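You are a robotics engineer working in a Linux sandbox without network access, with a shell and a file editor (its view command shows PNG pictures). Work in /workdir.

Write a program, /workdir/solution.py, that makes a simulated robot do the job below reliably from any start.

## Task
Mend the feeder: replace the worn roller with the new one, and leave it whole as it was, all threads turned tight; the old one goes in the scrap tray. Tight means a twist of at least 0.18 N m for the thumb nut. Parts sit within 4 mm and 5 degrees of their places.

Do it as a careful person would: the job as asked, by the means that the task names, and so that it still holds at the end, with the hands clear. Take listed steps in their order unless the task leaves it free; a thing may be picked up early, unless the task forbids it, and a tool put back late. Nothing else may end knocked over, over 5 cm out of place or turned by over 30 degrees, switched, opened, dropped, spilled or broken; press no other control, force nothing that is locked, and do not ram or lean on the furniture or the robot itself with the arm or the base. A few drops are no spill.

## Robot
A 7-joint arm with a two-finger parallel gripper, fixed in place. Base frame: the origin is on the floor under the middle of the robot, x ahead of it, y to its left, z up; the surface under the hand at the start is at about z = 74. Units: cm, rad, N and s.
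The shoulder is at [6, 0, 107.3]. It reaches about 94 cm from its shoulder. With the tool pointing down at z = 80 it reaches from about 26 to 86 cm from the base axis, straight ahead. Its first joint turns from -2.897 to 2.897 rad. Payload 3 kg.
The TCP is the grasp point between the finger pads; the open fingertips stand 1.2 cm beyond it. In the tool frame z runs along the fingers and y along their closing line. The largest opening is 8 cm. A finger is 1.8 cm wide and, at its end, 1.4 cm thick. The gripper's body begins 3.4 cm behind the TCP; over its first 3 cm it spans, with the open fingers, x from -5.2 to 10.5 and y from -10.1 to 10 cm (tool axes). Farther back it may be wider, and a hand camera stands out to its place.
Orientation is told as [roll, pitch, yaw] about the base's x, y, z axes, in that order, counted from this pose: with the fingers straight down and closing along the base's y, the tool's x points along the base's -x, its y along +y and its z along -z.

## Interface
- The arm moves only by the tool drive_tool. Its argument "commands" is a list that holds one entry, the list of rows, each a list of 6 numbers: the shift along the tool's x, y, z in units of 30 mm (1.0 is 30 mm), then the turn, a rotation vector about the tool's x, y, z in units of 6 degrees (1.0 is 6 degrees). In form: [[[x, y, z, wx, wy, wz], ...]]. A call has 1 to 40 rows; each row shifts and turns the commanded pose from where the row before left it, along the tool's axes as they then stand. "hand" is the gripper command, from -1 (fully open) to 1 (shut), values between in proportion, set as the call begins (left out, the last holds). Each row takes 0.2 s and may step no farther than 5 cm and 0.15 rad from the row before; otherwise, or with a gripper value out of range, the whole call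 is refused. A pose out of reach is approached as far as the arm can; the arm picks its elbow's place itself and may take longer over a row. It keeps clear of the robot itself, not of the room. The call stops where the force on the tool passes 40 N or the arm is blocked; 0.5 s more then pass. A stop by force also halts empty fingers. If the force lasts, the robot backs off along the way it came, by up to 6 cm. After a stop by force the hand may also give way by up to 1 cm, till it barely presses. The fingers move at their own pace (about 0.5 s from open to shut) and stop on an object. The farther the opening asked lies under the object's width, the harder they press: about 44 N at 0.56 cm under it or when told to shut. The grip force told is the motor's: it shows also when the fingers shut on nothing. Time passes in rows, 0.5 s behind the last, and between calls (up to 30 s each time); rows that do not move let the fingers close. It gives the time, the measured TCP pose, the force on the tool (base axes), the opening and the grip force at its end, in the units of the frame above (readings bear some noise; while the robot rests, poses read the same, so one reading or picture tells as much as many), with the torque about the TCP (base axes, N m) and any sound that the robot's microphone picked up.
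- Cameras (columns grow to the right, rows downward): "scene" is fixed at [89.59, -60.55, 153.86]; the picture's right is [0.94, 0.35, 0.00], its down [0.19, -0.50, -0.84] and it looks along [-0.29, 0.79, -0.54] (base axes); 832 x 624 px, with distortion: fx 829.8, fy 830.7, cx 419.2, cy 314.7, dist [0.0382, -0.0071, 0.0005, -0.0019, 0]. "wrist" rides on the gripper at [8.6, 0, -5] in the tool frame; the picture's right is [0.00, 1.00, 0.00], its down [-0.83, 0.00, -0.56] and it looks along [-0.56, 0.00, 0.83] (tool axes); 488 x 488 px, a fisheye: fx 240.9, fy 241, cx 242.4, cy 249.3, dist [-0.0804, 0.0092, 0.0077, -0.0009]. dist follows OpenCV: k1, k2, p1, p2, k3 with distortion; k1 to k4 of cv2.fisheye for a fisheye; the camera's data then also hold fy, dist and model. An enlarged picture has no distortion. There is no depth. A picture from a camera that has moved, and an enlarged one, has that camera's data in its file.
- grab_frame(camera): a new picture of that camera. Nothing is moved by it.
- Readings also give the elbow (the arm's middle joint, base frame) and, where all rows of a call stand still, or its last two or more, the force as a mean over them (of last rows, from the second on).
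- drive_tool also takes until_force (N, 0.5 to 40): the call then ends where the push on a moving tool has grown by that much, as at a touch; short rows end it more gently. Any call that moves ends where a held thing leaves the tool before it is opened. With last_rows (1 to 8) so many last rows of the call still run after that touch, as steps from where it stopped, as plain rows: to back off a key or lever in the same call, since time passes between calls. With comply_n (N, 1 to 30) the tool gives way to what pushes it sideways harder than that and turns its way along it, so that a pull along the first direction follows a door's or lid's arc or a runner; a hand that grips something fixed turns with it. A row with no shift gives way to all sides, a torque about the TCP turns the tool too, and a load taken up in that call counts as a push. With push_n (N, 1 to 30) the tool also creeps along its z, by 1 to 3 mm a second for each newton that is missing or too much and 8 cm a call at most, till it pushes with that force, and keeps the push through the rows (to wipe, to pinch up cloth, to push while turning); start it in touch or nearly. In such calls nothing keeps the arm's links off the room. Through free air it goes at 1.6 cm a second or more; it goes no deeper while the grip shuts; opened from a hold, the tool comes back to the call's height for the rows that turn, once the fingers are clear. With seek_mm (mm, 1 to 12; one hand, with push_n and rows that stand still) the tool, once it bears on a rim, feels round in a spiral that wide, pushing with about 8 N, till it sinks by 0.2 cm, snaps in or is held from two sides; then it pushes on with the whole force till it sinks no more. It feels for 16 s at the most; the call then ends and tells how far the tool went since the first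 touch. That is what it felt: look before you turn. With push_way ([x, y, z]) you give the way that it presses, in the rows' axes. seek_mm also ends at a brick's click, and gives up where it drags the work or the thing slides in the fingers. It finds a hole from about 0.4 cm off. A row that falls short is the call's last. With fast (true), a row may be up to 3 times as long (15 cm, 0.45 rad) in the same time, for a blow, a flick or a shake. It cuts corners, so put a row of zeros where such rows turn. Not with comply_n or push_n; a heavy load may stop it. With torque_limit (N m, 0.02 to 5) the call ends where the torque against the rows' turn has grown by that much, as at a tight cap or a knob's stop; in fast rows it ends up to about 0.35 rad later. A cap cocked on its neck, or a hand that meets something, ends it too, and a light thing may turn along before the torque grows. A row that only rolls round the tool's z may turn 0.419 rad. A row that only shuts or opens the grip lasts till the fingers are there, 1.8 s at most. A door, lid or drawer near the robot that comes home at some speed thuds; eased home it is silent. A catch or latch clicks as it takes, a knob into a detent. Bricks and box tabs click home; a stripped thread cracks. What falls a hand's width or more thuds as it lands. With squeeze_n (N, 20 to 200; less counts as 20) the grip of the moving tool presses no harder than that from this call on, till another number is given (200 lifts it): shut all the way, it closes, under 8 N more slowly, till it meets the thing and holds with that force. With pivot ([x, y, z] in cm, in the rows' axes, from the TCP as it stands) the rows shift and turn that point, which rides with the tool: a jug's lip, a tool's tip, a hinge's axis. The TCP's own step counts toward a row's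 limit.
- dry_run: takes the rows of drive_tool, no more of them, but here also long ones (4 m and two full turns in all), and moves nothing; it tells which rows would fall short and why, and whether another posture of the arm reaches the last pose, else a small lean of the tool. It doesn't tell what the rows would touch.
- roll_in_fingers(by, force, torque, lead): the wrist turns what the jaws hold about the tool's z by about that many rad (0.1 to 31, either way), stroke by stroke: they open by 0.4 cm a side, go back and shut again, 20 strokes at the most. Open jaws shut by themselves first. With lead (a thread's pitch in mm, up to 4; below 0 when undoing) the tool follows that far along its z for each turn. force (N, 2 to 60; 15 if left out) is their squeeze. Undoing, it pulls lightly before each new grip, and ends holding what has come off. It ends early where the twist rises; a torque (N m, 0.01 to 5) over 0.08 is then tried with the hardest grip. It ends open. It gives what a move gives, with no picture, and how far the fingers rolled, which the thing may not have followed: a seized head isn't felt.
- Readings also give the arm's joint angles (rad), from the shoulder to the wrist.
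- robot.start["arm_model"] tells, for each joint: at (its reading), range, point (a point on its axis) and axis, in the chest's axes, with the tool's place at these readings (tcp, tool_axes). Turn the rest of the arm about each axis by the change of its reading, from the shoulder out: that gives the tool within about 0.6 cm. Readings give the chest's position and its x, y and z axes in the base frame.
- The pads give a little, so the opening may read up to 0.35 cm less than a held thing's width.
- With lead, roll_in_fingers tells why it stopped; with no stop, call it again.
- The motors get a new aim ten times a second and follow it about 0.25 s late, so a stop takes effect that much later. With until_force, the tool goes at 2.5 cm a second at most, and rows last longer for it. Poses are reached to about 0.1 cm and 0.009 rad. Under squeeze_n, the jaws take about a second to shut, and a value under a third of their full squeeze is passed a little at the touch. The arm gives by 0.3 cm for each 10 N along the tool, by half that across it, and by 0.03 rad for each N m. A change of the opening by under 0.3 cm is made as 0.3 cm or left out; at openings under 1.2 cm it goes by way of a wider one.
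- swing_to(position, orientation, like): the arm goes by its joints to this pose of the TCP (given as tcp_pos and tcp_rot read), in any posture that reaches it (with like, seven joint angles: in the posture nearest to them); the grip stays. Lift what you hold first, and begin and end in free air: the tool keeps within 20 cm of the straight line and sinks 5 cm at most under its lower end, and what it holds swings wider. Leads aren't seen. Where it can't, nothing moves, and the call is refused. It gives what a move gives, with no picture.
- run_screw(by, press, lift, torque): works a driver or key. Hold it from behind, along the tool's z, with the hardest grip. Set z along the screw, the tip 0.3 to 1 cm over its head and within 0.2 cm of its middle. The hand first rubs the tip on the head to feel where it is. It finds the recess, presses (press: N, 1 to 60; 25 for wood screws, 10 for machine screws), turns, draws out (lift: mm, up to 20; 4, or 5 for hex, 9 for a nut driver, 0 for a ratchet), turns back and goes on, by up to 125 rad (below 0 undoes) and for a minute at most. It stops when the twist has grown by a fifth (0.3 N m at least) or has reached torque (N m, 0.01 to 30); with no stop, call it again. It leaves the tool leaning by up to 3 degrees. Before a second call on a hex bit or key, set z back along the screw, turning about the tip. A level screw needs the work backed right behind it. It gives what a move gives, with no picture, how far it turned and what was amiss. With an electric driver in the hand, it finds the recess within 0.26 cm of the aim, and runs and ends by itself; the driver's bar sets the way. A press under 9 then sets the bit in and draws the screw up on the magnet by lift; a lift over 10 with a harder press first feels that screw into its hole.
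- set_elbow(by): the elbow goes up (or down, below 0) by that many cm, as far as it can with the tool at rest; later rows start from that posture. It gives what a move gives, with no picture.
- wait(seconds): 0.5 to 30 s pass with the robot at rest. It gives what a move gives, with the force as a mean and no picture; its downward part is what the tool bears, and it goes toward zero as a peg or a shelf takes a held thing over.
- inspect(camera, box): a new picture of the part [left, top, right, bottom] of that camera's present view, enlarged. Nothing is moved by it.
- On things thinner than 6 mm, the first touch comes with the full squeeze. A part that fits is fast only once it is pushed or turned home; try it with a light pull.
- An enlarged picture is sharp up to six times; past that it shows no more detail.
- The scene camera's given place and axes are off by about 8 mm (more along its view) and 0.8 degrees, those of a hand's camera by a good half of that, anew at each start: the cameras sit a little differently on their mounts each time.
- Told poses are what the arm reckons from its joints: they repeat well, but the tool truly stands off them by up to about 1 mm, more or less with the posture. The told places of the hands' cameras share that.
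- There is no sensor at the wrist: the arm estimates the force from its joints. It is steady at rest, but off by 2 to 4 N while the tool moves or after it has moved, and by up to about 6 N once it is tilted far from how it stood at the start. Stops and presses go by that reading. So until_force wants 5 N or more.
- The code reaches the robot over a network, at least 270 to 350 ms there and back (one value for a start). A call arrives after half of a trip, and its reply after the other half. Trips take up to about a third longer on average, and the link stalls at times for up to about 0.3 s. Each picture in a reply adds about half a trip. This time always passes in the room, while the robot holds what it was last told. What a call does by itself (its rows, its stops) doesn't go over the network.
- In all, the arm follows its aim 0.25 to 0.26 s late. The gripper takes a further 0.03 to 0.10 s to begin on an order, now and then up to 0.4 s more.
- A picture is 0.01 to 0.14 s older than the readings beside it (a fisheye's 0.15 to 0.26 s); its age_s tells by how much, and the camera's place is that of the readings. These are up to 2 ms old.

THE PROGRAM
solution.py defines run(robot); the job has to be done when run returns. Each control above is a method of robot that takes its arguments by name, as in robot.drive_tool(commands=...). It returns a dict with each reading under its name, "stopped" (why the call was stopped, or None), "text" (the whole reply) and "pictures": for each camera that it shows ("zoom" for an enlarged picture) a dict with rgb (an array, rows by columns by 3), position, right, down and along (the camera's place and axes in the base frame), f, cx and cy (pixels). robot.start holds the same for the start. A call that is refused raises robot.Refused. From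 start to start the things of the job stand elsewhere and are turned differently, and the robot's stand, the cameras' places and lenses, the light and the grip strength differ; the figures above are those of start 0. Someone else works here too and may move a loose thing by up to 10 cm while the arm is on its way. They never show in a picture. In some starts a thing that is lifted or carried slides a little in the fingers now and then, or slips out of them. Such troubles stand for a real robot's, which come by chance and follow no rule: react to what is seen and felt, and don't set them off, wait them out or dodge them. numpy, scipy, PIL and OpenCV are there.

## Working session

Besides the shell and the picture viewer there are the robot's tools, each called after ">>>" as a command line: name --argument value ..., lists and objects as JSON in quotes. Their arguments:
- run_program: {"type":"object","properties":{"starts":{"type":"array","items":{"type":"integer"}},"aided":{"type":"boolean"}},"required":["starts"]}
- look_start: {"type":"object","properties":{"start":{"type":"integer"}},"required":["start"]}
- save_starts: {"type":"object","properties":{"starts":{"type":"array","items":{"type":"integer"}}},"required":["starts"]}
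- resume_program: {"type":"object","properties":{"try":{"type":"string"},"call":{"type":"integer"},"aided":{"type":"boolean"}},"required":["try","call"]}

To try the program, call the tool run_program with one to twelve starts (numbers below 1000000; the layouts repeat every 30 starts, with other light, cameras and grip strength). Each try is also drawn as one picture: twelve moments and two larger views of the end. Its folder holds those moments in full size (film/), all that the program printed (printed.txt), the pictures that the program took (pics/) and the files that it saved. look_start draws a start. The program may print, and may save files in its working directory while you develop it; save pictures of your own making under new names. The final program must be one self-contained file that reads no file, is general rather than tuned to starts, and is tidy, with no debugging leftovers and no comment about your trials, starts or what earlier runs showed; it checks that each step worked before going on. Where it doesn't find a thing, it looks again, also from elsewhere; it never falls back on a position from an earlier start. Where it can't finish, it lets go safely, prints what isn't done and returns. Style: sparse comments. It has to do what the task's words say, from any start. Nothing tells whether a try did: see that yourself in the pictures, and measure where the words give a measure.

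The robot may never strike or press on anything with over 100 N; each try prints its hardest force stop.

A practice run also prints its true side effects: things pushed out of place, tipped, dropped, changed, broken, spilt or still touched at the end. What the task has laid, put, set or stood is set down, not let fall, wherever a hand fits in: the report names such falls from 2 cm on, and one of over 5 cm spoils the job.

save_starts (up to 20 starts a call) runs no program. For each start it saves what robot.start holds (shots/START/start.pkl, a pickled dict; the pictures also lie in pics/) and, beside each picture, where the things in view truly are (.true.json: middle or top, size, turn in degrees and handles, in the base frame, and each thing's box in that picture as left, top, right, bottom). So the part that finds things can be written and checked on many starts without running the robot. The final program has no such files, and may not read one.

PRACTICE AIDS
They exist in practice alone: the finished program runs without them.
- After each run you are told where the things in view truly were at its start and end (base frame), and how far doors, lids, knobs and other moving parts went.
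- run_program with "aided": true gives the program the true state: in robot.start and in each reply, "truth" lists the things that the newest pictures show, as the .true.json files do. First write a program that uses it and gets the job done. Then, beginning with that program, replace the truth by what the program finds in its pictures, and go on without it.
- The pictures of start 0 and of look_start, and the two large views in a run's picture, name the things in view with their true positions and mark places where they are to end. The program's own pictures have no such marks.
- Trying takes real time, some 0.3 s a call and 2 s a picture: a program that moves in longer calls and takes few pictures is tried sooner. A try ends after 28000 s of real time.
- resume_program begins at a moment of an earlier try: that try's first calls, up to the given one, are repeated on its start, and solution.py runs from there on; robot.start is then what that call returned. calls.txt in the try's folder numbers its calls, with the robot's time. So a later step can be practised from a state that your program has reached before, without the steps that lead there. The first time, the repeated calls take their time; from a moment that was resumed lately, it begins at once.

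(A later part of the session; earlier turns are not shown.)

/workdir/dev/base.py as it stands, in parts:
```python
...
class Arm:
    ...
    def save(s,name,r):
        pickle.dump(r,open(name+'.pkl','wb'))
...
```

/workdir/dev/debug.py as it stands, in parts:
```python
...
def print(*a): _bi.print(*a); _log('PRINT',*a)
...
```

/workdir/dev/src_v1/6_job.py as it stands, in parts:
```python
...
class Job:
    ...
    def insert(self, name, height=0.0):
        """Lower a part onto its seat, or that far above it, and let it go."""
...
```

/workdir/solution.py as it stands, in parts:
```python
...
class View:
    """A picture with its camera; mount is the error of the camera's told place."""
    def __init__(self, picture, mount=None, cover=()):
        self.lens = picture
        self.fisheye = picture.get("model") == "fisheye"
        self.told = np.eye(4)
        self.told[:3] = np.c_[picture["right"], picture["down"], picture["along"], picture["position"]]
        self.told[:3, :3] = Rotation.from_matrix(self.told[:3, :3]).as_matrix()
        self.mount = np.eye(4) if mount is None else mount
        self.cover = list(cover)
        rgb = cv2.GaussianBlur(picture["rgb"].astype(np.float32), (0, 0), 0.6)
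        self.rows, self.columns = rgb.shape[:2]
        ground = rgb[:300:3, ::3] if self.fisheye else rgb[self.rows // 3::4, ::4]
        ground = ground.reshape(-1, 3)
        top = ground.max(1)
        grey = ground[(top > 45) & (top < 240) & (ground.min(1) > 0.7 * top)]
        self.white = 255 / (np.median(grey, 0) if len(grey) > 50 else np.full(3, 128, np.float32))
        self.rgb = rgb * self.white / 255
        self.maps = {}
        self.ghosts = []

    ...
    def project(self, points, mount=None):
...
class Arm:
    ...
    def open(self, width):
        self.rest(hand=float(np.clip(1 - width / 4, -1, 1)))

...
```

View /workdir/dev/m.png

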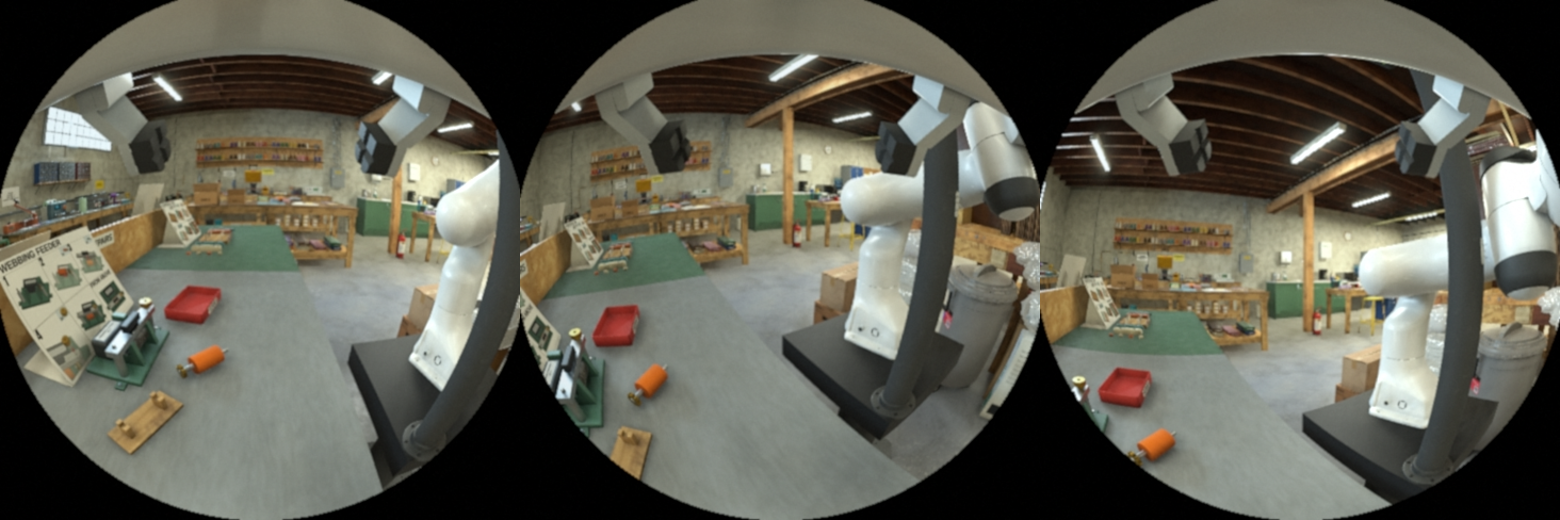

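```bash
cd /workdir && cat > /tmp/b.py <<'E'
import sys,pickle,json; sys.path.insert(0,'/workdir')
from solution import *
from PIL import Image
def load(f):
    p=json.load(open(f+'.json')); p['rgb']=np.array(Image.open(f+'.png').convert('RGB')); return p
ims=[]
for f in ['runs/054_start311/pics/005_wrist','runs/054_start311/pics/007_wrist','shots/311/pics/000_wrist','shots/311/pics/000_scene']:
    p=load(f); v=View(p); im=cv2.resize(p['rgb'],None,fx=1.5,fy=1.5); print(p['position'])
    for z in range(73,190,10):
        q=v.project(np.array([[-17,16.5,z]],float))[0]*1.5
        cv2.circle(im,tuple(int(x) for x in q),3,(255,0,0),-1); cv2.putText(im,str(z),tuple(int(x)+4 for x in q),0,0.4,(255,255,0))
    ims.append(im[:732,:732])
Image.fromarray(np.vstack([np.hstack(ims[:2]),np.hstack(ims[2:])])).save('dev/m.png')
E
python3 /tmp/b.py
```

```text
[-30.64, 48.91, 110.28]
[-29.49, 48.44, 107.05]
[-29.06, 36.35, 111.6]
[66.35, 29.77, 152.93]
```

View /workdir/dev/m.png

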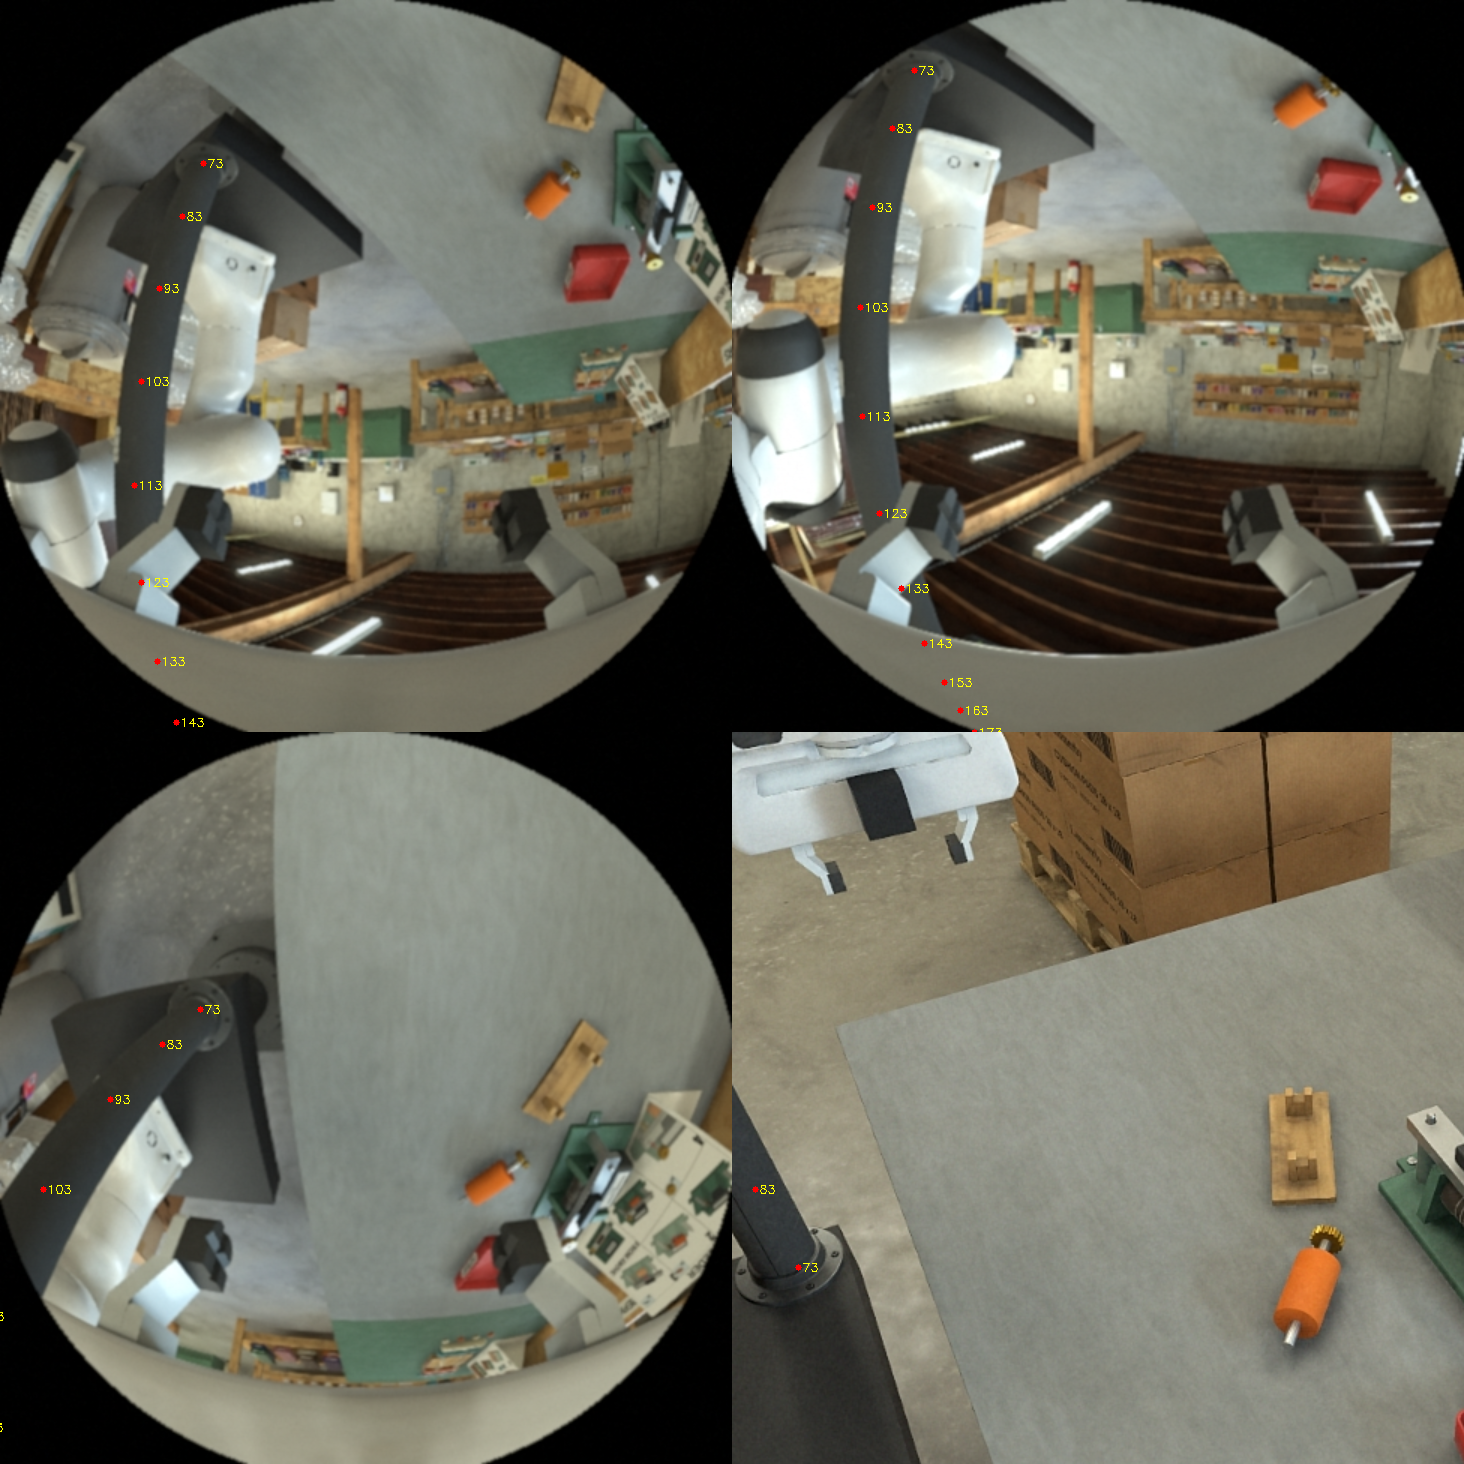

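```bash
cd /workdir && cp solution.py dev/last_experiment.py && cp dev/final_v5.py solution.py && ls && cat build.sh && wc -l src/* && cat dev/last_experiment.py | tail -60
```

```text
__pycache__
build.sh
dev
pics
runs
shots
solution.py
src
start0
#!/bin/sh
cd /workdir
if [ "$1" = final ]; then cat src/*.py > solution.py; else D="$1"; [ -z "$D" ] && D="{}"; cat src/*.py dev/debug.py | sed "s/__DROPS__/$D/" > solution.py; fi
python3 -m pyflakes solution.py 2>/dev/null || python3 -m py_compile solution.py
  184 src/1_geometry.py
  127 src/2_models.py
  437 src/3_vision.py
  158 src/4_arm.py
  125 src/5_plan.py
  577 src/6_job.py
 1608 total
        else:
            self.let_go(NUT_OPENING)
            raise Trouble("the nut does not get tight")
        self.let_go(NUT_OPENING)
        if self.nut_height() > 0.2:
            raise Trouble("the nut is not down on the bar")

    def withdraw(self):
        """Set down what is still held and take the hand away."""
        try:
            if self.held:
                self.park()
        finally:
            if self.held:
                self.arm.ease(raised(self.arm.pose, BENCH - self.arm.pose[2, 3]))
                self.let_go(8.0)
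            if "feeder" in self.places:
                self.travel(self.lookout(*OVERVIEW))


def run(robot):
    job = Job(robot)
    steps = [
        ("find the feeder", job.survey),
        ("take the thumb nut off", lambda: job.take_off("nut")),
        ("take the pressure bar off", lambda: job.take_off("bar")),
        ("lay the worn roller in the scrap tray", job.scrap),
        ("fit the new roller", lambda: job.refit("new roller")),
        ("put the pressure bar back", lambda: job.refit("bar")),
        ("screw the thumb nut on tight", job.screw_on),
    ]
    setbacks = 0
    while steps and setbacks < 6:
        text, step = steps[0]
        try:
            if step != job.survey:
                job.prepare()
            step()
            steps, setbacks = steps[1:], 0
        except Exception as trouble:
            print(f"Trying to {text}: {trouble}.")
            setbacks += 1
    try:
        job.withdraw()
    except Exception as trouble:
        print(f"Withdrawing: {trouble}.")
    print("Not done: " + "; ".join(text for text, _ in steps) + "." if steps else "The feeder is mended.")


def run(robot):
    j=Job(robot); a=j.arm
    for k,(yaw,p) in enumerate(((0,40),(-30,40),(-30,60))):
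        T=upright((-22,44,112),rad(yaw))@pose(turn=(0,-rad(p),0))
        n=12
        rows=[]
        D=inv(a.pose)@T
        path=[a.pose@pose(D[:3,3]*t,turn_of(D)*t) for t in np.linspace(0,1,n+1)]
        rows=[np.r_[T[:3,3]/3,turn_of(T)/rad(6)].tolist() for T in [inv(p)@q for p,q in zip(path,path[1:])]]
        r=robot.drive_tool(commands=[rows]); a.note(r); print(r['tcp_pos'],r['tcp_rot'],r['joint angles'],r['elbow'],'out of reach' in r['text'])
        robot.grab_frame(camera='wrist')
```

```bash
cd /workdir && cat src/1_geometry.py src/2*.py | head -420
```

```text
"""Replace the worn roller of the webbing feeder. Units: cm, rad, N. Poses are 4 x 4 matrices."""
from collections import namedtuple
from contextlib import suppress
from functools import lru_cache
from itertools import product

import cv2
import numpy as np
from scipy import ndimage
from scipy.spatial import ConvexHull
from scipy.spatial.transform import Rotation

BENCH = 74.0
UP = np.array([0.0, 0.0, 1.0])
rad = np.radians
norm = np.linalg.norm
inv = np.linalg.inv


# ---------------------------------------------------------------- geometry

def pose(shift=(0, 0, 0), turn=(0, 0, 0)):
    T = np.eye(4)
    T[:3, :3] = Rotation.from_rotvec(np.asarray(turn, float)).as_matrix()
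    T[:3, 3] = shift
    return T


def on_bench(x, y, yaw=0.0, height=0.0):
    return pose((x, y, BENCH + height), (0, 0, yaw))


def carry(T, points):
    return np.asarray(points, float) @ T[:3, :3].T + T[:3, 3]


def shifted(T, shift):
    return pose(shift) @ T


def raised(T, height):
    return shifted(T, UP * height)


def unit(v):
    return np.asarray(v, float) / (norm(v) + 1e-12)


def wrap(angle):
    return (angle + np.pi) % (2 * np.pi) - np.pi


def heading(T):
    return np.arctan2(T[1, 0], T[0, 0])


def bearing(point):
    return np.arctan2(point[1], point[0])


def turn_of(T):
    return Rotation.from_matrix(T[:3, :3]).as_rotvec()


def gap(A, B):
    return norm(A[:3, 3] - B[:3, 3])


def mismatch(A, B):
    return gap(A, B) + 5 * norm(turn_of(inv(A) @ B))


def angle(a, b):
    return np.arctan2(norm(np.cross(a, b)), np.dot(a, b))


def tilt(T):
    return angle(T[:3, 2], UP)


def spun(T, turn):
    return pose(T[:3, 3]) @ pose(turn=UP * turn) @ pose(-T[:3, 3]) @ T


def grid(*axes):
    return np.stack(np.meshgrid(*axes, indexing="ij"), -1).reshape(-1, len(axes))


def span(reach, step):
    n = int(round(reach / step))
    return np.arange(-n, n + 1) * step


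def cube(reach, step):
    return grid(*[span(reach, step)] * 3)


def box(x, y, z, bevel=0.0):
    corners = np.array(list(product(x, y, z)), float)
    if not bevel:
        return corners
    signs = np.sign(corners - corners.mean(0))
    ways = np.array([unit(w) for w in product((0, 0.5, 1), repeat=3) if max(w) == 1])
    return ((corners - signs * bevel)[:, None] + signs[:, None] * ways * bevel).reshape(-1, 3)


def rod(axis, ends, radius, at=(0, 0), sides=32):
    a = np.arange(sides) * 2 * np.pi / sides
    ring = np.c_[at[0] + radius * np.cos(a), at[1] + radius * np.sin(a)]
    return np.vstack([np.insert(ring, axis, end, 1) for end in ends])


class Part:
    """A convex solid or a flat mark; its outline is matched in pictures with the given weight."""

    def __init__(self, corners, colour=None, weight=1.0):
        self.corners = np.unique(np.round(corners, 5), axis=0)
        self.colour = colour
        self.weight = weight if colour else 0.0
        self.middle = self.corners.mean(0)
        self.low, self.high = self.corners.min(0), self.corners.max(0)
        self.solid = (self.high - self.low).min() > 1e-3
        solid = self.corners if self.solid else np.vstack([self.corners, self.middle + 0.01])
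        self.planes = np.unique(ConvexHull(solid).equations.round(5), axis=0)

    def entry(self, eye, rays):
        """How far along each ray the part begins (inf for a miss)."""
        slope = rays @ self.planes[:, :3].T
        slope[np.abs(slope) < 1e-9] = 1e-9
        t = -(self.planes[:, :3] @ eye + self.planes[:, 3]) / slope
        near = np.where(slope < 0, t, -np.inf).max(1)
        far = np.where(slope > 0, t, np.inf).min(1)
        return np.where((near < far) & (near > 0), near, np.inf)

    def distance(self, points):
        return (points @ self.planes[:, :3].T + self.planes[:, 3]).max(-1)

    def outline(self, eye, spacing):
        """Points and tangents of the outline seen from eye, spacing rad apart."""
        rays = self.corners - eye
        ahead = unit((rays / norm(rays, axis=1, keepdims=True)).mean(0))
        side = unit(np.cross(ahead, np.eye(3)[np.abs(ahead).argmin()]))
        flat = rays @ np.c_[side, np.cross(ahead, side)] / np.maximum(rays @ ahead, 0.05)[:, None]
        ring = self.corners[cv2.convexHull(flat.astype(np.float32) * 100, returnPoints=False)[:, 0]]
        steps = np.roll(ring, -1, 0) - ring
        sight = ring + steps / 2 - eye
        angles = norm(np.cross(steps, sight), axis=1) / (sight ** 2).sum(1) + 1e-9
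        ends = np.cumsum(angles)
        marks = np.arange(spacing / 2, ends[-1], spacing)
        k = np.searchsorted(ends, marks)
        points = ring[k] + steps[k] * (1 - (ends[k] - marks) / angles[k])[:, None]
        return points, steps[k] / norm(steps[k], axis=1, keepdims=True)

    def skin(self, step):
        """Points that cover the surface."""
        points = [self.corners]
        hull = ConvexHull(self.corners)
        for a, b, c in self.corners[hull.simplices]:
            n = int(max(norm(a - b), norm(b - c), norm(c - a)) / step) + 1
            mix = grid(np.arange(n + 1), np.arange(n + 1))
            mix = mix[mix.sum(1) <= n] / n
            points.append(a + mix @ np.array([b - a, c - a]))
        points = np.vstack(points)
        return points[np.unique(np.round(points / (0.7 * step)), axis=0, return_index=True)[1]]


def clearance(points, things, limit=3.0):
    """The least distance from the points to the things, up to limit."""
    least = limit
    for parts, T in things:
        local = carry(inv(T), points)
        low, high = local.min(0) - limit, local.max(0) + limit
        for part in parts:
            if part.solid and (part.high > low).all() and (part.low < high).all():
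                near = local[((local > part.low - limit) & (local < part.high + limit)).all(1)]
                if len(near):
                    least = min(least, part.distance(near).min())
    return least


def room_for(points, things, limit):
    return min(clearance(points, things, limit), points[:, 2].min() - BENCH)


# ---------------------------------------------------------------- the things, each in its own frame

STUD_X = 8.8
STUD_TOP = 9.5
PITCH = 0.125
THREAD = 0.78
SEATS = {
    "worn roller": pose((0, 0, 4.5)),
    "new roller": pose((0, 0, 4.5)),
    "bar": pose((0, 0, 7.6)),
    "nut": pose((STUD_X, 0, 9.2)),
}


def cheek(sx, sy):
    profile = [(0.6, 1.2), (3.4, 1.2), (2.0, 6.9), (0.9, 6.9), (0.6, 6.1)]
    return Part([(sx * x, sy * y, z) for x in (3.7, 5.1) for y, z in profile], "green", 0.3)


def roller_parts(colour):
    return [
        Part(rod(0, (-3.4, 3.4), 2.0), colour),
        Part(rod(0, (-5.8, 6.8), 0.5, sides=16), "steel", 0.5),
        Part(rod(0, (5.85, 6.6), 1.53), "brass", 0.5),
    ]


@lru_cache(None)
def hand_parts(width):
    """Palm and fingers in the tool frame."""
    parts = [Part(np.vstack([box((-2.0, 2.0), (-10.1, 10.1), (-3.6,)), box((-2.9, 2.9), (-10.1, 10.1), (-11,))]))]
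    for s in (-1, 1):
        y = s * (width / 2 + np.array([0.0, 1.4, 1.0, 2.7]))
        parts.append(Part(box((-0.9, 0.9), y[:2], (-0.9, 1.1))))
        parts.append(Part(np.vstack([box((-1.0, 1.0), (y[2], y[1]), (-0.3,)), box((-1.1, 1.1), y[2:], (-2.1, -3.6))])))
    return parts


WRIST_PARTS = [
    Part(box((-5.3, -2.9), (-2.2, 2.2), (-8.8, -4.7))),
    Part([(x, y, z) for x, z in ((9.3, -4.6), (11.3, -7.1), (9.0, -8.9), (7.1, -6.2)) for y in (-1.6, 1.6)]),
    Part(box((2.9, 9.0), (-1.5, 1.5), (-10, -7))),
    Part(box((-4.6, 4.6), (-9, 9), (-22, -11))),
]

MODELS = {
    "feeder": [
        Part(box((-10.5, 10.5), (-4.5, 10.5), (0, 1.2), 0.2), "green"),
        Part(box((-5.85, 4.95), (4.55, 9.95), (1.2, 6.2), 0.8), "dark", 0.5),
        Part(box((-4.73, 3.84), (5.82, 8.68), (6.27,)), "white", 2.0),
        Part(box((5.0, 7.2), (5.05, 9.45), (1.2, 7.0), 0.3), "green", 0.5),
        Part(rod(0, (5.8, 6.6), 1.75, (3.35, 4.6)), "brass", 0.2),
        *[Part(box((10.5 * s, 12.7 * s), (-1.2, 1.2), (0, 0.5)), "green", 0.5) for s in (-1, 1)],
        *[Part(rod(2, (1.2, 6.9), 1.1, (STUD_X * s, 0)), "steel", 0.3) for s in (-1, 1)],
        *[Part(rod(2, (6.9, STUD_TOP), 0.4, (STUD_X * s, 0), 12), "steel", 0.3) for s in (-1, 1)],
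        *[cheek(sx, sy) for sx in (-1, 1) for sy in (-1, 1)],
    ],
    "bar": [
        Part(box((-10.4, 10.4), (-1.6, 1.6), (-0.7, 0.7)), "steel"),
        Part(box((-3.5, 3.5), (-0.9, 0.9), (0.4, 2.5), 0.3), "dark"),
        *[Part(rod(2, (z,), 0.48, (STUD_X * s, 0)), "hole") for s in (-1, 1) for z in (-0.7, 0.7)],
    ],
    "nut": [
        Part(rod(2, (-0.35, 0.9), 1.56), "brass"),
        Part(rod(2, (-0.9, -0.35), 0.9), "brass", 0.3),
        Part(rod(2, (0.9,), 1.565), "crease", 0.5),
        Part(rod(2, (-0.9,), 0.905), "crease", 0.3),
        *[Part(rod(2, (z,), 0.41), "hole") for z in (-0.9, 0.9)],
    ],
    "new roller": roller_parts("orange"),
    "worn roller": roller_parts("dark"),
    "tray": [
        Part(box((-9, 9), (-6, 6), (0, 3.5), 0.3), "red"),
    ],
    "cradle": [
        Part(box((-7.5, 7.5), (-3, 3), (0, 0.8)), "wood"),
        *[Part(box((3.7 * s, 5.1 * s), (-1.5, 1.5), (0.8, 3.6)), "wood", 0.1) for s in (-1, 1)],
    ],
    "board": [
        Part([(x, y, z) for x in (-21, 21) for y, z in ((0, 0), (13.4, 26.5), (13.7, 26.3), (0.3, 0))], "paper"),
    ],
}

# What blocks the hand and the sight.
SOLIDS = dict(MODELS)
SOLIDS["feeder"] = [
    *MODELS["feeder"],
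    Part(box((-5.85, 4.95), (4.55, 9.95), (1.2, 6.2))),
    *[Part(rod(2, (6.9, STUD_TOP), 0.8, (STUD_X * s, 0), 12)) for s in (-1, 1)],
]
SOLIDS["tray"] = [
    Part(box((-9, 9), (-6, 6), (0, 0.4))),
    *[Part(box((8.2 * s, 9 * s), (-6, 6), (0, 3.5))) for s in (-1, 1)],
    *[Part(box((-9, 9), (5.2 * s, 6 * s), (0, 3.5))) for s in (-1, 1)],
]
SOLIDS["board"] = [Part([(x, y, z) for x in (-21, 21) for y, z in ((0, 0), (13.4, 26.5), (19, 0))])]

WHOLE_FEEDER = MODELS["feeder"] + [
    Part(carry(SEATS[name], part.corners), part.colour, part.weight)
    for name in ("bar", "nut", "worn roller") for part in MODELS[name]
]

# The telling colour, the radius of its patch, its weight against the outline, and the least evidence for a sighting.
Look = namedtuple("Look", "colour radius weight least")
LOOKS = {
    "feeder": Look("green", 9.0, 0.5, 0.5),
    "tray": Look("red", 8.0, 0.5, 0.6),
    "cradle": Look("wood", 5.0, 0.5, 0.6),
    "new roller": Look("orange", 2.4, 0.5, 0.55),
    "worn roller": Look("dark", 2.4, 0.5, 0.35),
    "bar": Look("dark", 2.0, 0.2, 0.46),
    "nut": Look("brass", 1.4, 0.5, 0.48),
}

# For things that stay upright: the height of that patch and the yaws to tell apart.
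STANDING = {"feeder": (2.0, 360), "tray": (2.0, 180), "cradle": (0.8, 180)}


@lru_cache(None)
def thing_skin(name):
    return np.vstack([part.skin(0.8) for part in MODELS[name] if part.solid])


def length(name):
    return np.ptp(thing_skin(name)[:, 0])
```

```bash
cd /workdir && cat src/4_arm.py src/5_plan.py
```

```text
# ---------------------------------------------------------------- the arm

DOWN = pose(turn=(0, np.pi, 0))
WRIST_MIDDLE = np.pi / 4
WRIST_SWING = 2.5
WRIST_REACH = 71.2
UPPER_ARM, FOREARM = 32.7, 39.3


class Trouble(Exception):
    """A step went wrong and has to be tried again."""


class Blocked(Trouble):
    """The hand does not get where it should."""


def upright(point, yaw, lean=(0, 0, 0)):
    return pose(point, lean) @ pose(turn=UP * yaw) @ DOWN


def backed(tool, distance):
    return tool @ pose((0, 0, -distance))


def wrist_turn(tool):
    """The wrist's turn from the middle of its range; tool may be a stack of poses."""
    x, z, at = tool[..., :3, 0], tool[..., :3, 2], tool[..., :3, 3]
    level = x + (z - UP) * x[..., 2:] / (1.000001 - z[..., 2:])
    return wrap(np.arctan2(-level[..., 1], -level[..., 0]) - np.arctan2(at[..., 1], at[..., 0]) - WRIST_MIDDLE)


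def posture(tool):
    """Place, lean from straight down, and the wrist's turn."""
    return np.r_[tool[:3, 3], unit(np.cross(-UP, tool[:3, 2])) * angle(-UP, tool[:3, 2]), wrist_turn(tool)]


def way(start, end, step, wrist=None):
    """Poses along the straight line, with the wrist turning inside its range."""
    a, b = posture(start), posture(end)
    if wrist is not None:
        a[6] = wrist + wrap(a[6] - wrist)
    if abs(wrap(b[6] - a[6])) < 0.5:
        b[6] = a[6] + wrap(b[6] - a[6])
    swing = wrap(bearing(b) - bearing(a))
    turn = norm(b[3:6] - a[3:6]) + abs(b[6] - a[6]) + 1.5 * abs(swing)
    count = int(max(norm(b[:3] - a[:3]) / step, turn / 0.13)) + 1
    return [upright(p[:3], p[6] + bearing(p) + WRIST_MIDDLE, p[3:6]) for p in np.linspace(a, b, count + 1)]


class Arm:
    def __init__(self, robot):
        self.robot = robot
        self.shoulder = np.add(robot.start["chest position"], robot.start["arm_model"]["point"][0])
        self.note(robot.start)
        self.aim = self.pose
        self.blocked = []

    def note(self, reply):
        self.pose = pose(reply["tcp_pos"], Rotation.from_euler("xyz", reply["tcp_rot"]).as_rotvec()) @ DOWN
        self.joints = reply["joint angles"]
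        self.wrist = -self.joints[6] - WRIST_MIDDLE
        self.width = reply["gripper_width"]
        self.twist = reply["moment"][2]
        self.stopped = reply["stopped"]

    def stretch(self, tool):
        """How far the wrist is from the shoulder."""
        flange = backed(tool, 20.7)[..., :3, 3] - self.shoulder
        along = (flange * tool[..., :3, 2]).sum(-1)
        return np.hypot(along, np.sqrt((flange ** 2).sum(-1) - along ** 2) - 8.8)

    def bend(self, tool):
        """The sine of the angle by which the hand points down from the forearm; the wrist flips where it is zero."""
        flange, reach = backed(tool, 20.7)[..., :3, 3] - self.shoulder, self.stretch(tool)
        out = norm(flange[..., :2], axis=-1)
        elbow = np.arccos(np.clip((reach ** 2 + FOREARM ** 2 - UPPER_ARM ** 2) / (2 * reach * FOREARM), -1, 1))
        pitch = np.arctan2(flange[..., 2], out) - elbow - 0.21
        return (flange * tool[..., :3, 2])[..., :2].sum(-1) / out * np.sin(pitch) - tool[..., 2, 2] * np.cos(pitch)

    def strain(self, tool):
        """Small for an easy pose, more near the arm's limits or where it was blocked, infinite beyond the limits."""
        reach, turn, fall = self.stretch(tool), abs(wrist_turn(tool)), -tool[..., 2, 2]
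        flip = ramp(self.bend(tool), 0.45, 0.2) * ramp(fall, 0.97, 0.93)
        blocks = sum(ramp(norm((tool - T) * (5, 5, 5, 1), axis=(-2, -1)), 3, 1) for T in self.blocked)
        strain = (2 * ramp(reach, WRIST_REACH - 2, WRIST_REACH) + ramp(turn, WRIST_SWING - 0.5, WRIST_SWING)
                  + 4 * flip + turn / 20 + 2 * (1 - fall) + 6 * blocks)
        able = (reach > 25) & (reach < WRIST_REACH) & (flip < 1) & (turn < WRIST_SWING) & (fall > 0.4)
        return np.where(able & (blocks < 1.5), strain, np.inf)

    def within_reach(self, tool):
        while self.stretch(tool) > WRIST_REACH - 2.5:
            tool = shifted(tool, -unit(tool[:3, 3] * (1, 1, 0)))
        return tool

    def go(self, tool, step=3.0, **options):
        """Move in a straight line; tells whether the move ran to its end."""
        path = way(self.aim, tool, step, self.wrist)
        steps = [inv(a) @ b for a, b in zip(path, path[1:])]
        rows = [np.r_[T[:3, 3] / 3, turn_of(T) / rad(6)].tolist() for T in steps]
        for k in range(0, len(rows), 40):
            self.note(self.robot.drive_tool(commands=[rows[k:k + 40]], **options))
            if self.stopped or gap(self.pose, path[min(k + 40, len(rows))]) > 0.8:
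                self.aim = self.pose
                return False
        miss = inv(tool) @ self.pose
        self.aim = tool @ pose(miss[:3, 3] / 2, turn_of(miss) / 2)
        return True

    def move(self, tool, step=3.0, tolerance=0.5):
        """Move through free air and correct until the pose is met."""
        for _ in range(5):
            if not self.go(tool, step):
                if self.stopped:
                    raise Blocked("the arm was stopped on its way")
                self.untwist()
            if mismatch(self.pose, tool) < tolerance:
                break
        if mismatch(self.pose, tool) > 1:
            raise Blocked("the arm fell short")

    def untwist(self):
        """Bring the elbow back over the line to the hand, if it has wandered and the hand is high enough to swing."""
        if max(abs(self.joints[2]), abs(self.joints[4])) > 0.5 and self.pose[2, 3] > BENCH + 25:
            at, angles = self.pose[:3, 3], Rotation.from_matrix((self.pose @ DOWN)[:3, :3]).as_euler("xyz")
            turn = wrist_turn(self.pose) + WRIST_MIDDLE
            like = np.array([bearing(at - self.shoulder), 0, 0, self.joints[3], 0, self.joints[5], -turn])
            with suppress(self.robot.Refused):
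                self.note(self.robot.swing_to(position=at.tolist(), orientation=angles.tolist(), like=like.tolist()))
                self.aim = self.pose

    def ease(self, tool, force=8.0, step=0.4):
        """Move gently until something is touched; tells whether the pose was reached."""
        for _ in range(4):
            before = self.pose
            if self.go(tool, step, until_force=force):
                return True
            if gap(before, self.pose) < 0.25 or self.width < 0.5:
                break
        return False

    def rest(self, **options):
        self.note(self.robot.drive_tool(commands=[[[0.0] * 6] * 4], **options))

    def open(self, width):
        self.rest(hand=float(np.clip(1 - width / 4, -1, 1)))

    def shut(self):
        self.rest(hand=1.0, squeeze_n=200)

    def roll(self, turns):
        """Turn the nut between the fingers, on or (below zero) off; tells whether it stalled."""
        lead, torque = (10 * PITCH, 0.3) if turns > 0 else (-10 * PITCH, 1.0)
        self.note(self.robot.roll_in_fingers(by=float(2 * np.pi * turns), lead=lead, force=40, torque=torque))
        self.aim = self.pose
        return bool(self.stopped)


# ---------------------------------------------------------------- grasps

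Grasp = namedtuple("Grasp", "cost tool size opening")
RELEASE = 0.7


def hold(at, yaw=0, pitch=0, rise=0.0):
    """The tool in a thing's frame; a positive pitch raises the camera."""
    return pose(at, UP * rad(yaw)) @ pose(turn=(np.pi, 0, 0)) @ backed(pose(turn=(0, rad(pitch), 0)), rise)


def with_openings(size, holds):
    openings = {min(size + room, 8.0): extra for extra, room in ((0.8, 0.7), (0.4, 1.2), (0, 2.4))}
    return [Grasp(cost + extra, tool, size, opening) for cost, tool in holds for opening, extra in openings.items()]


ROLLER_GRASPS = with_openings(4.0, [
    (abs(x) / 2 + abs(pitch - 6) / 10 + yaw / 360 + rise, hold((x, 0, 0), yaw, pitch, rise))
    for x in (0, -1.3, 1.3, -2.4, 2.4) for yaw in (0, 180) for pitch in (6, 15, 24, 32, -6, -15, -24)
    for rise in (0.3, 0.6)
]) + [Grasp(9.0, hold((0, 0, 0), yaw, 0, 1.9), 6.8, 7.8) for yaw in (90, -90)]
NUT_GRASPS = with_openings(3.1, [
    (abs(pitch) / 20, hold((0, 0, 0.3), 0, pitch, 0.2 + min(abs(np.sin(rad(pitch))), 0.5)))
    for pitch in range(-180, 180, 10)
] + [
    (abs(pitch) / 20, hold((0, 0, -0.7), 0, pitch)) for pitch in range(-175, 180, 5) if abs(pitch) > 120
]) + with_openings(1.8, [(9, pose(turn=(np.pi / 2, 0, 0)) @ hold((0, 0, 0.3), yaw)) for yaw in (0, 180)])
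BAR_GRASPS = with_openings(1.8, [
    (abs(x) + abs(pitch) / 10 + yaw / 90, hold((x, 0, 2.15 + abs(pitch) / 70), yaw, pitch))
    for x in (0, -2, 2) for yaw in (0, 180) for pitch in (0, 12, -12, 24, -24)
]) + with_openings(7.0, [
    (5 + abs(pitch) / 30, hold((0, 0, 1.95), yaw, pitch, 0.6)) for yaw in (90, -90) for pitch in range(-120, 121, 10)
]) + with_openings(3.2, [
    (9 + abs(pitch) / 10, pose((x, 0, z), (rad(roll), 0, 0)) @ hold((0, 0, 0.3), yaw, pitch))
    for roll, z in ((90, 0.9), (-90, 0.9), (180, 0)) for x in (0, -2, 2) for yaw in (0, 180) for pitch in (0, 20, -20)
])
GRASPS = {name: sorted(grasps, key=first) for name, grasps in (
    ("nut", NUT_GRASPS), ("bar", BAR_GRASPS), ("new roller", ROLLER_GRASPS), ("worn roller", ROLLER_GRASPS))}

# How a part may be left on the bench, by its tilt in degrees; the cost is what it takes to right it afterwards.
RESTS = {
    "nut": {0: 0, 40: 3, 90: 18, 102: 19, 180: 36},
    "bar": {0: 0, 10: 2, -10: 2, 90: 18, -90: 18, 155: 30, -155: 30},
    "new roller": {0: 0},
    "worn roller": {0: 0},
}


def guises(name, T):
    """The poses that a round thing at T can as well be said to have, each with a cost."""
    if name == "bar":
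        return [(0.0, T)]
    if name == "nut":
        level = T @ pose(turn=UP * np.arctan2(T[2, 1], T[2, 0]) * (abs(T[2, 2]) < 0.99))
        return [(0.0, level @ pose(turn=UP * rad(yaw))) for yaw in range(0, 360, 15)]
    level = T @ pose(turn=(np.arctan2(-T[2, 1], T[2, 2]), 0, 0))
    return [(abs(roll - 7) / 10, level @ pose(turn=(rad(roll), 0, 0)))
            for roll in (0, 7, -7, 14, -14, 20, -20, 24, -24, 28, -28, 32, -32, 42, -42)]


def stations(name, places):
    """All guises of the costed places, as an array of costs and one of poses."""
    found = [(cost + extra, T) for cost, place in places for extra, T in guises(name, place)]
    return np.array([cost for cost, _ in found]), np.array([T for _, T in found]).reshape(-1, 4, 4)


@lru_cache(None)
def hand_skin(width):
    """Points on the hand; all but the fingers are grown by a margin."""
    palm, *fingers = hand_parts(width)
    grown = [Part(part.corners + 0.2 * np.sign(part.corners - part.middle)) for part in (palm, *WRIST_PARTS)]
    return np.vstack([part.skin(0.7) for part in fingers] + [part.skin(1.0) for part in grown])


@lru_cache(None)
def hand_hull(width):
    return hand_skin(width)[ConvexHull(hand_skin(width)).vertices]


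def crowding(room):
    return np.where(room > 0.08, 3 * ramp(room, 0.7, 0.08) ** 2, np.inf)


def best_stance(arm, places, grasp, things, budget=np.inf):
    """The cheapest way to have the grasp on a thing at one of the stations: cost, tool and the thing's pose."""
    width = round(grasp.opening, 1)
    costs, poses = places
    tools = poses @ grasp.tool
    lowest = (tools[:, 2, :3] @ hand_hull(width).T).min(1) + tools[:, 2, 3] - BENCH
    costs = costs + np.maximum(arm.strain(tools), arm.strain(backed(tools, 5)))
    bounds = costs + crowding(lowest)
    best = (budget, None, None)
    for k in np.argsort(bounds):
        if bounds[k] >= best[0]:
            break
        tool, room = tools[k], lowest[k]
        for at in (tool, backed(tool, 2), backed(tool, 5), raised(tool, 2), raised(tool, 5)):
            if costs[k] + crowding(room) < best[0]:
                room = min(room, clearance(carry(at, hand_skin(width)), things, 0.8))
        if costs[k] + crowding(room) < best[0]:
            best = (costs[k] + crowding(room), tool, poses[k])
    return best


def best_release(arm, goals, grasp, things, budget=np.inf):
    return best_stance(arm, goals, grasp._replace(opening=grasp.size + RELEASE), things, budget)


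def best_grasp(arm, name, start, goals, things):
    """The grasp that best suits both the start and one of the goals, with the tool's pose for it; or None."""
    least, best = np.inf, None
    start, goals = stations(name, [(0.0, start)]), stations(name, goals)
    for grasp in GRASPS[name]:
        if grasp.cost >= least:
            break
        if clearance(hand_skin(round(grasp.opening, 1)), [(SOLIDS[name], inv(grasp.tool))], 0.2) < 0.1:
            continue
        cost, tool, _ = best_stance(arm, start, grasp, things, least - grasp.cost)
        if tool is not None:
            rest, release, _ = best_release(arm, goals, grasp, things, least - grasp.cost - cost)
            if release is not None:
                least, best = grasp.cost + cost + rest, (grasp, tool)
    return best
```

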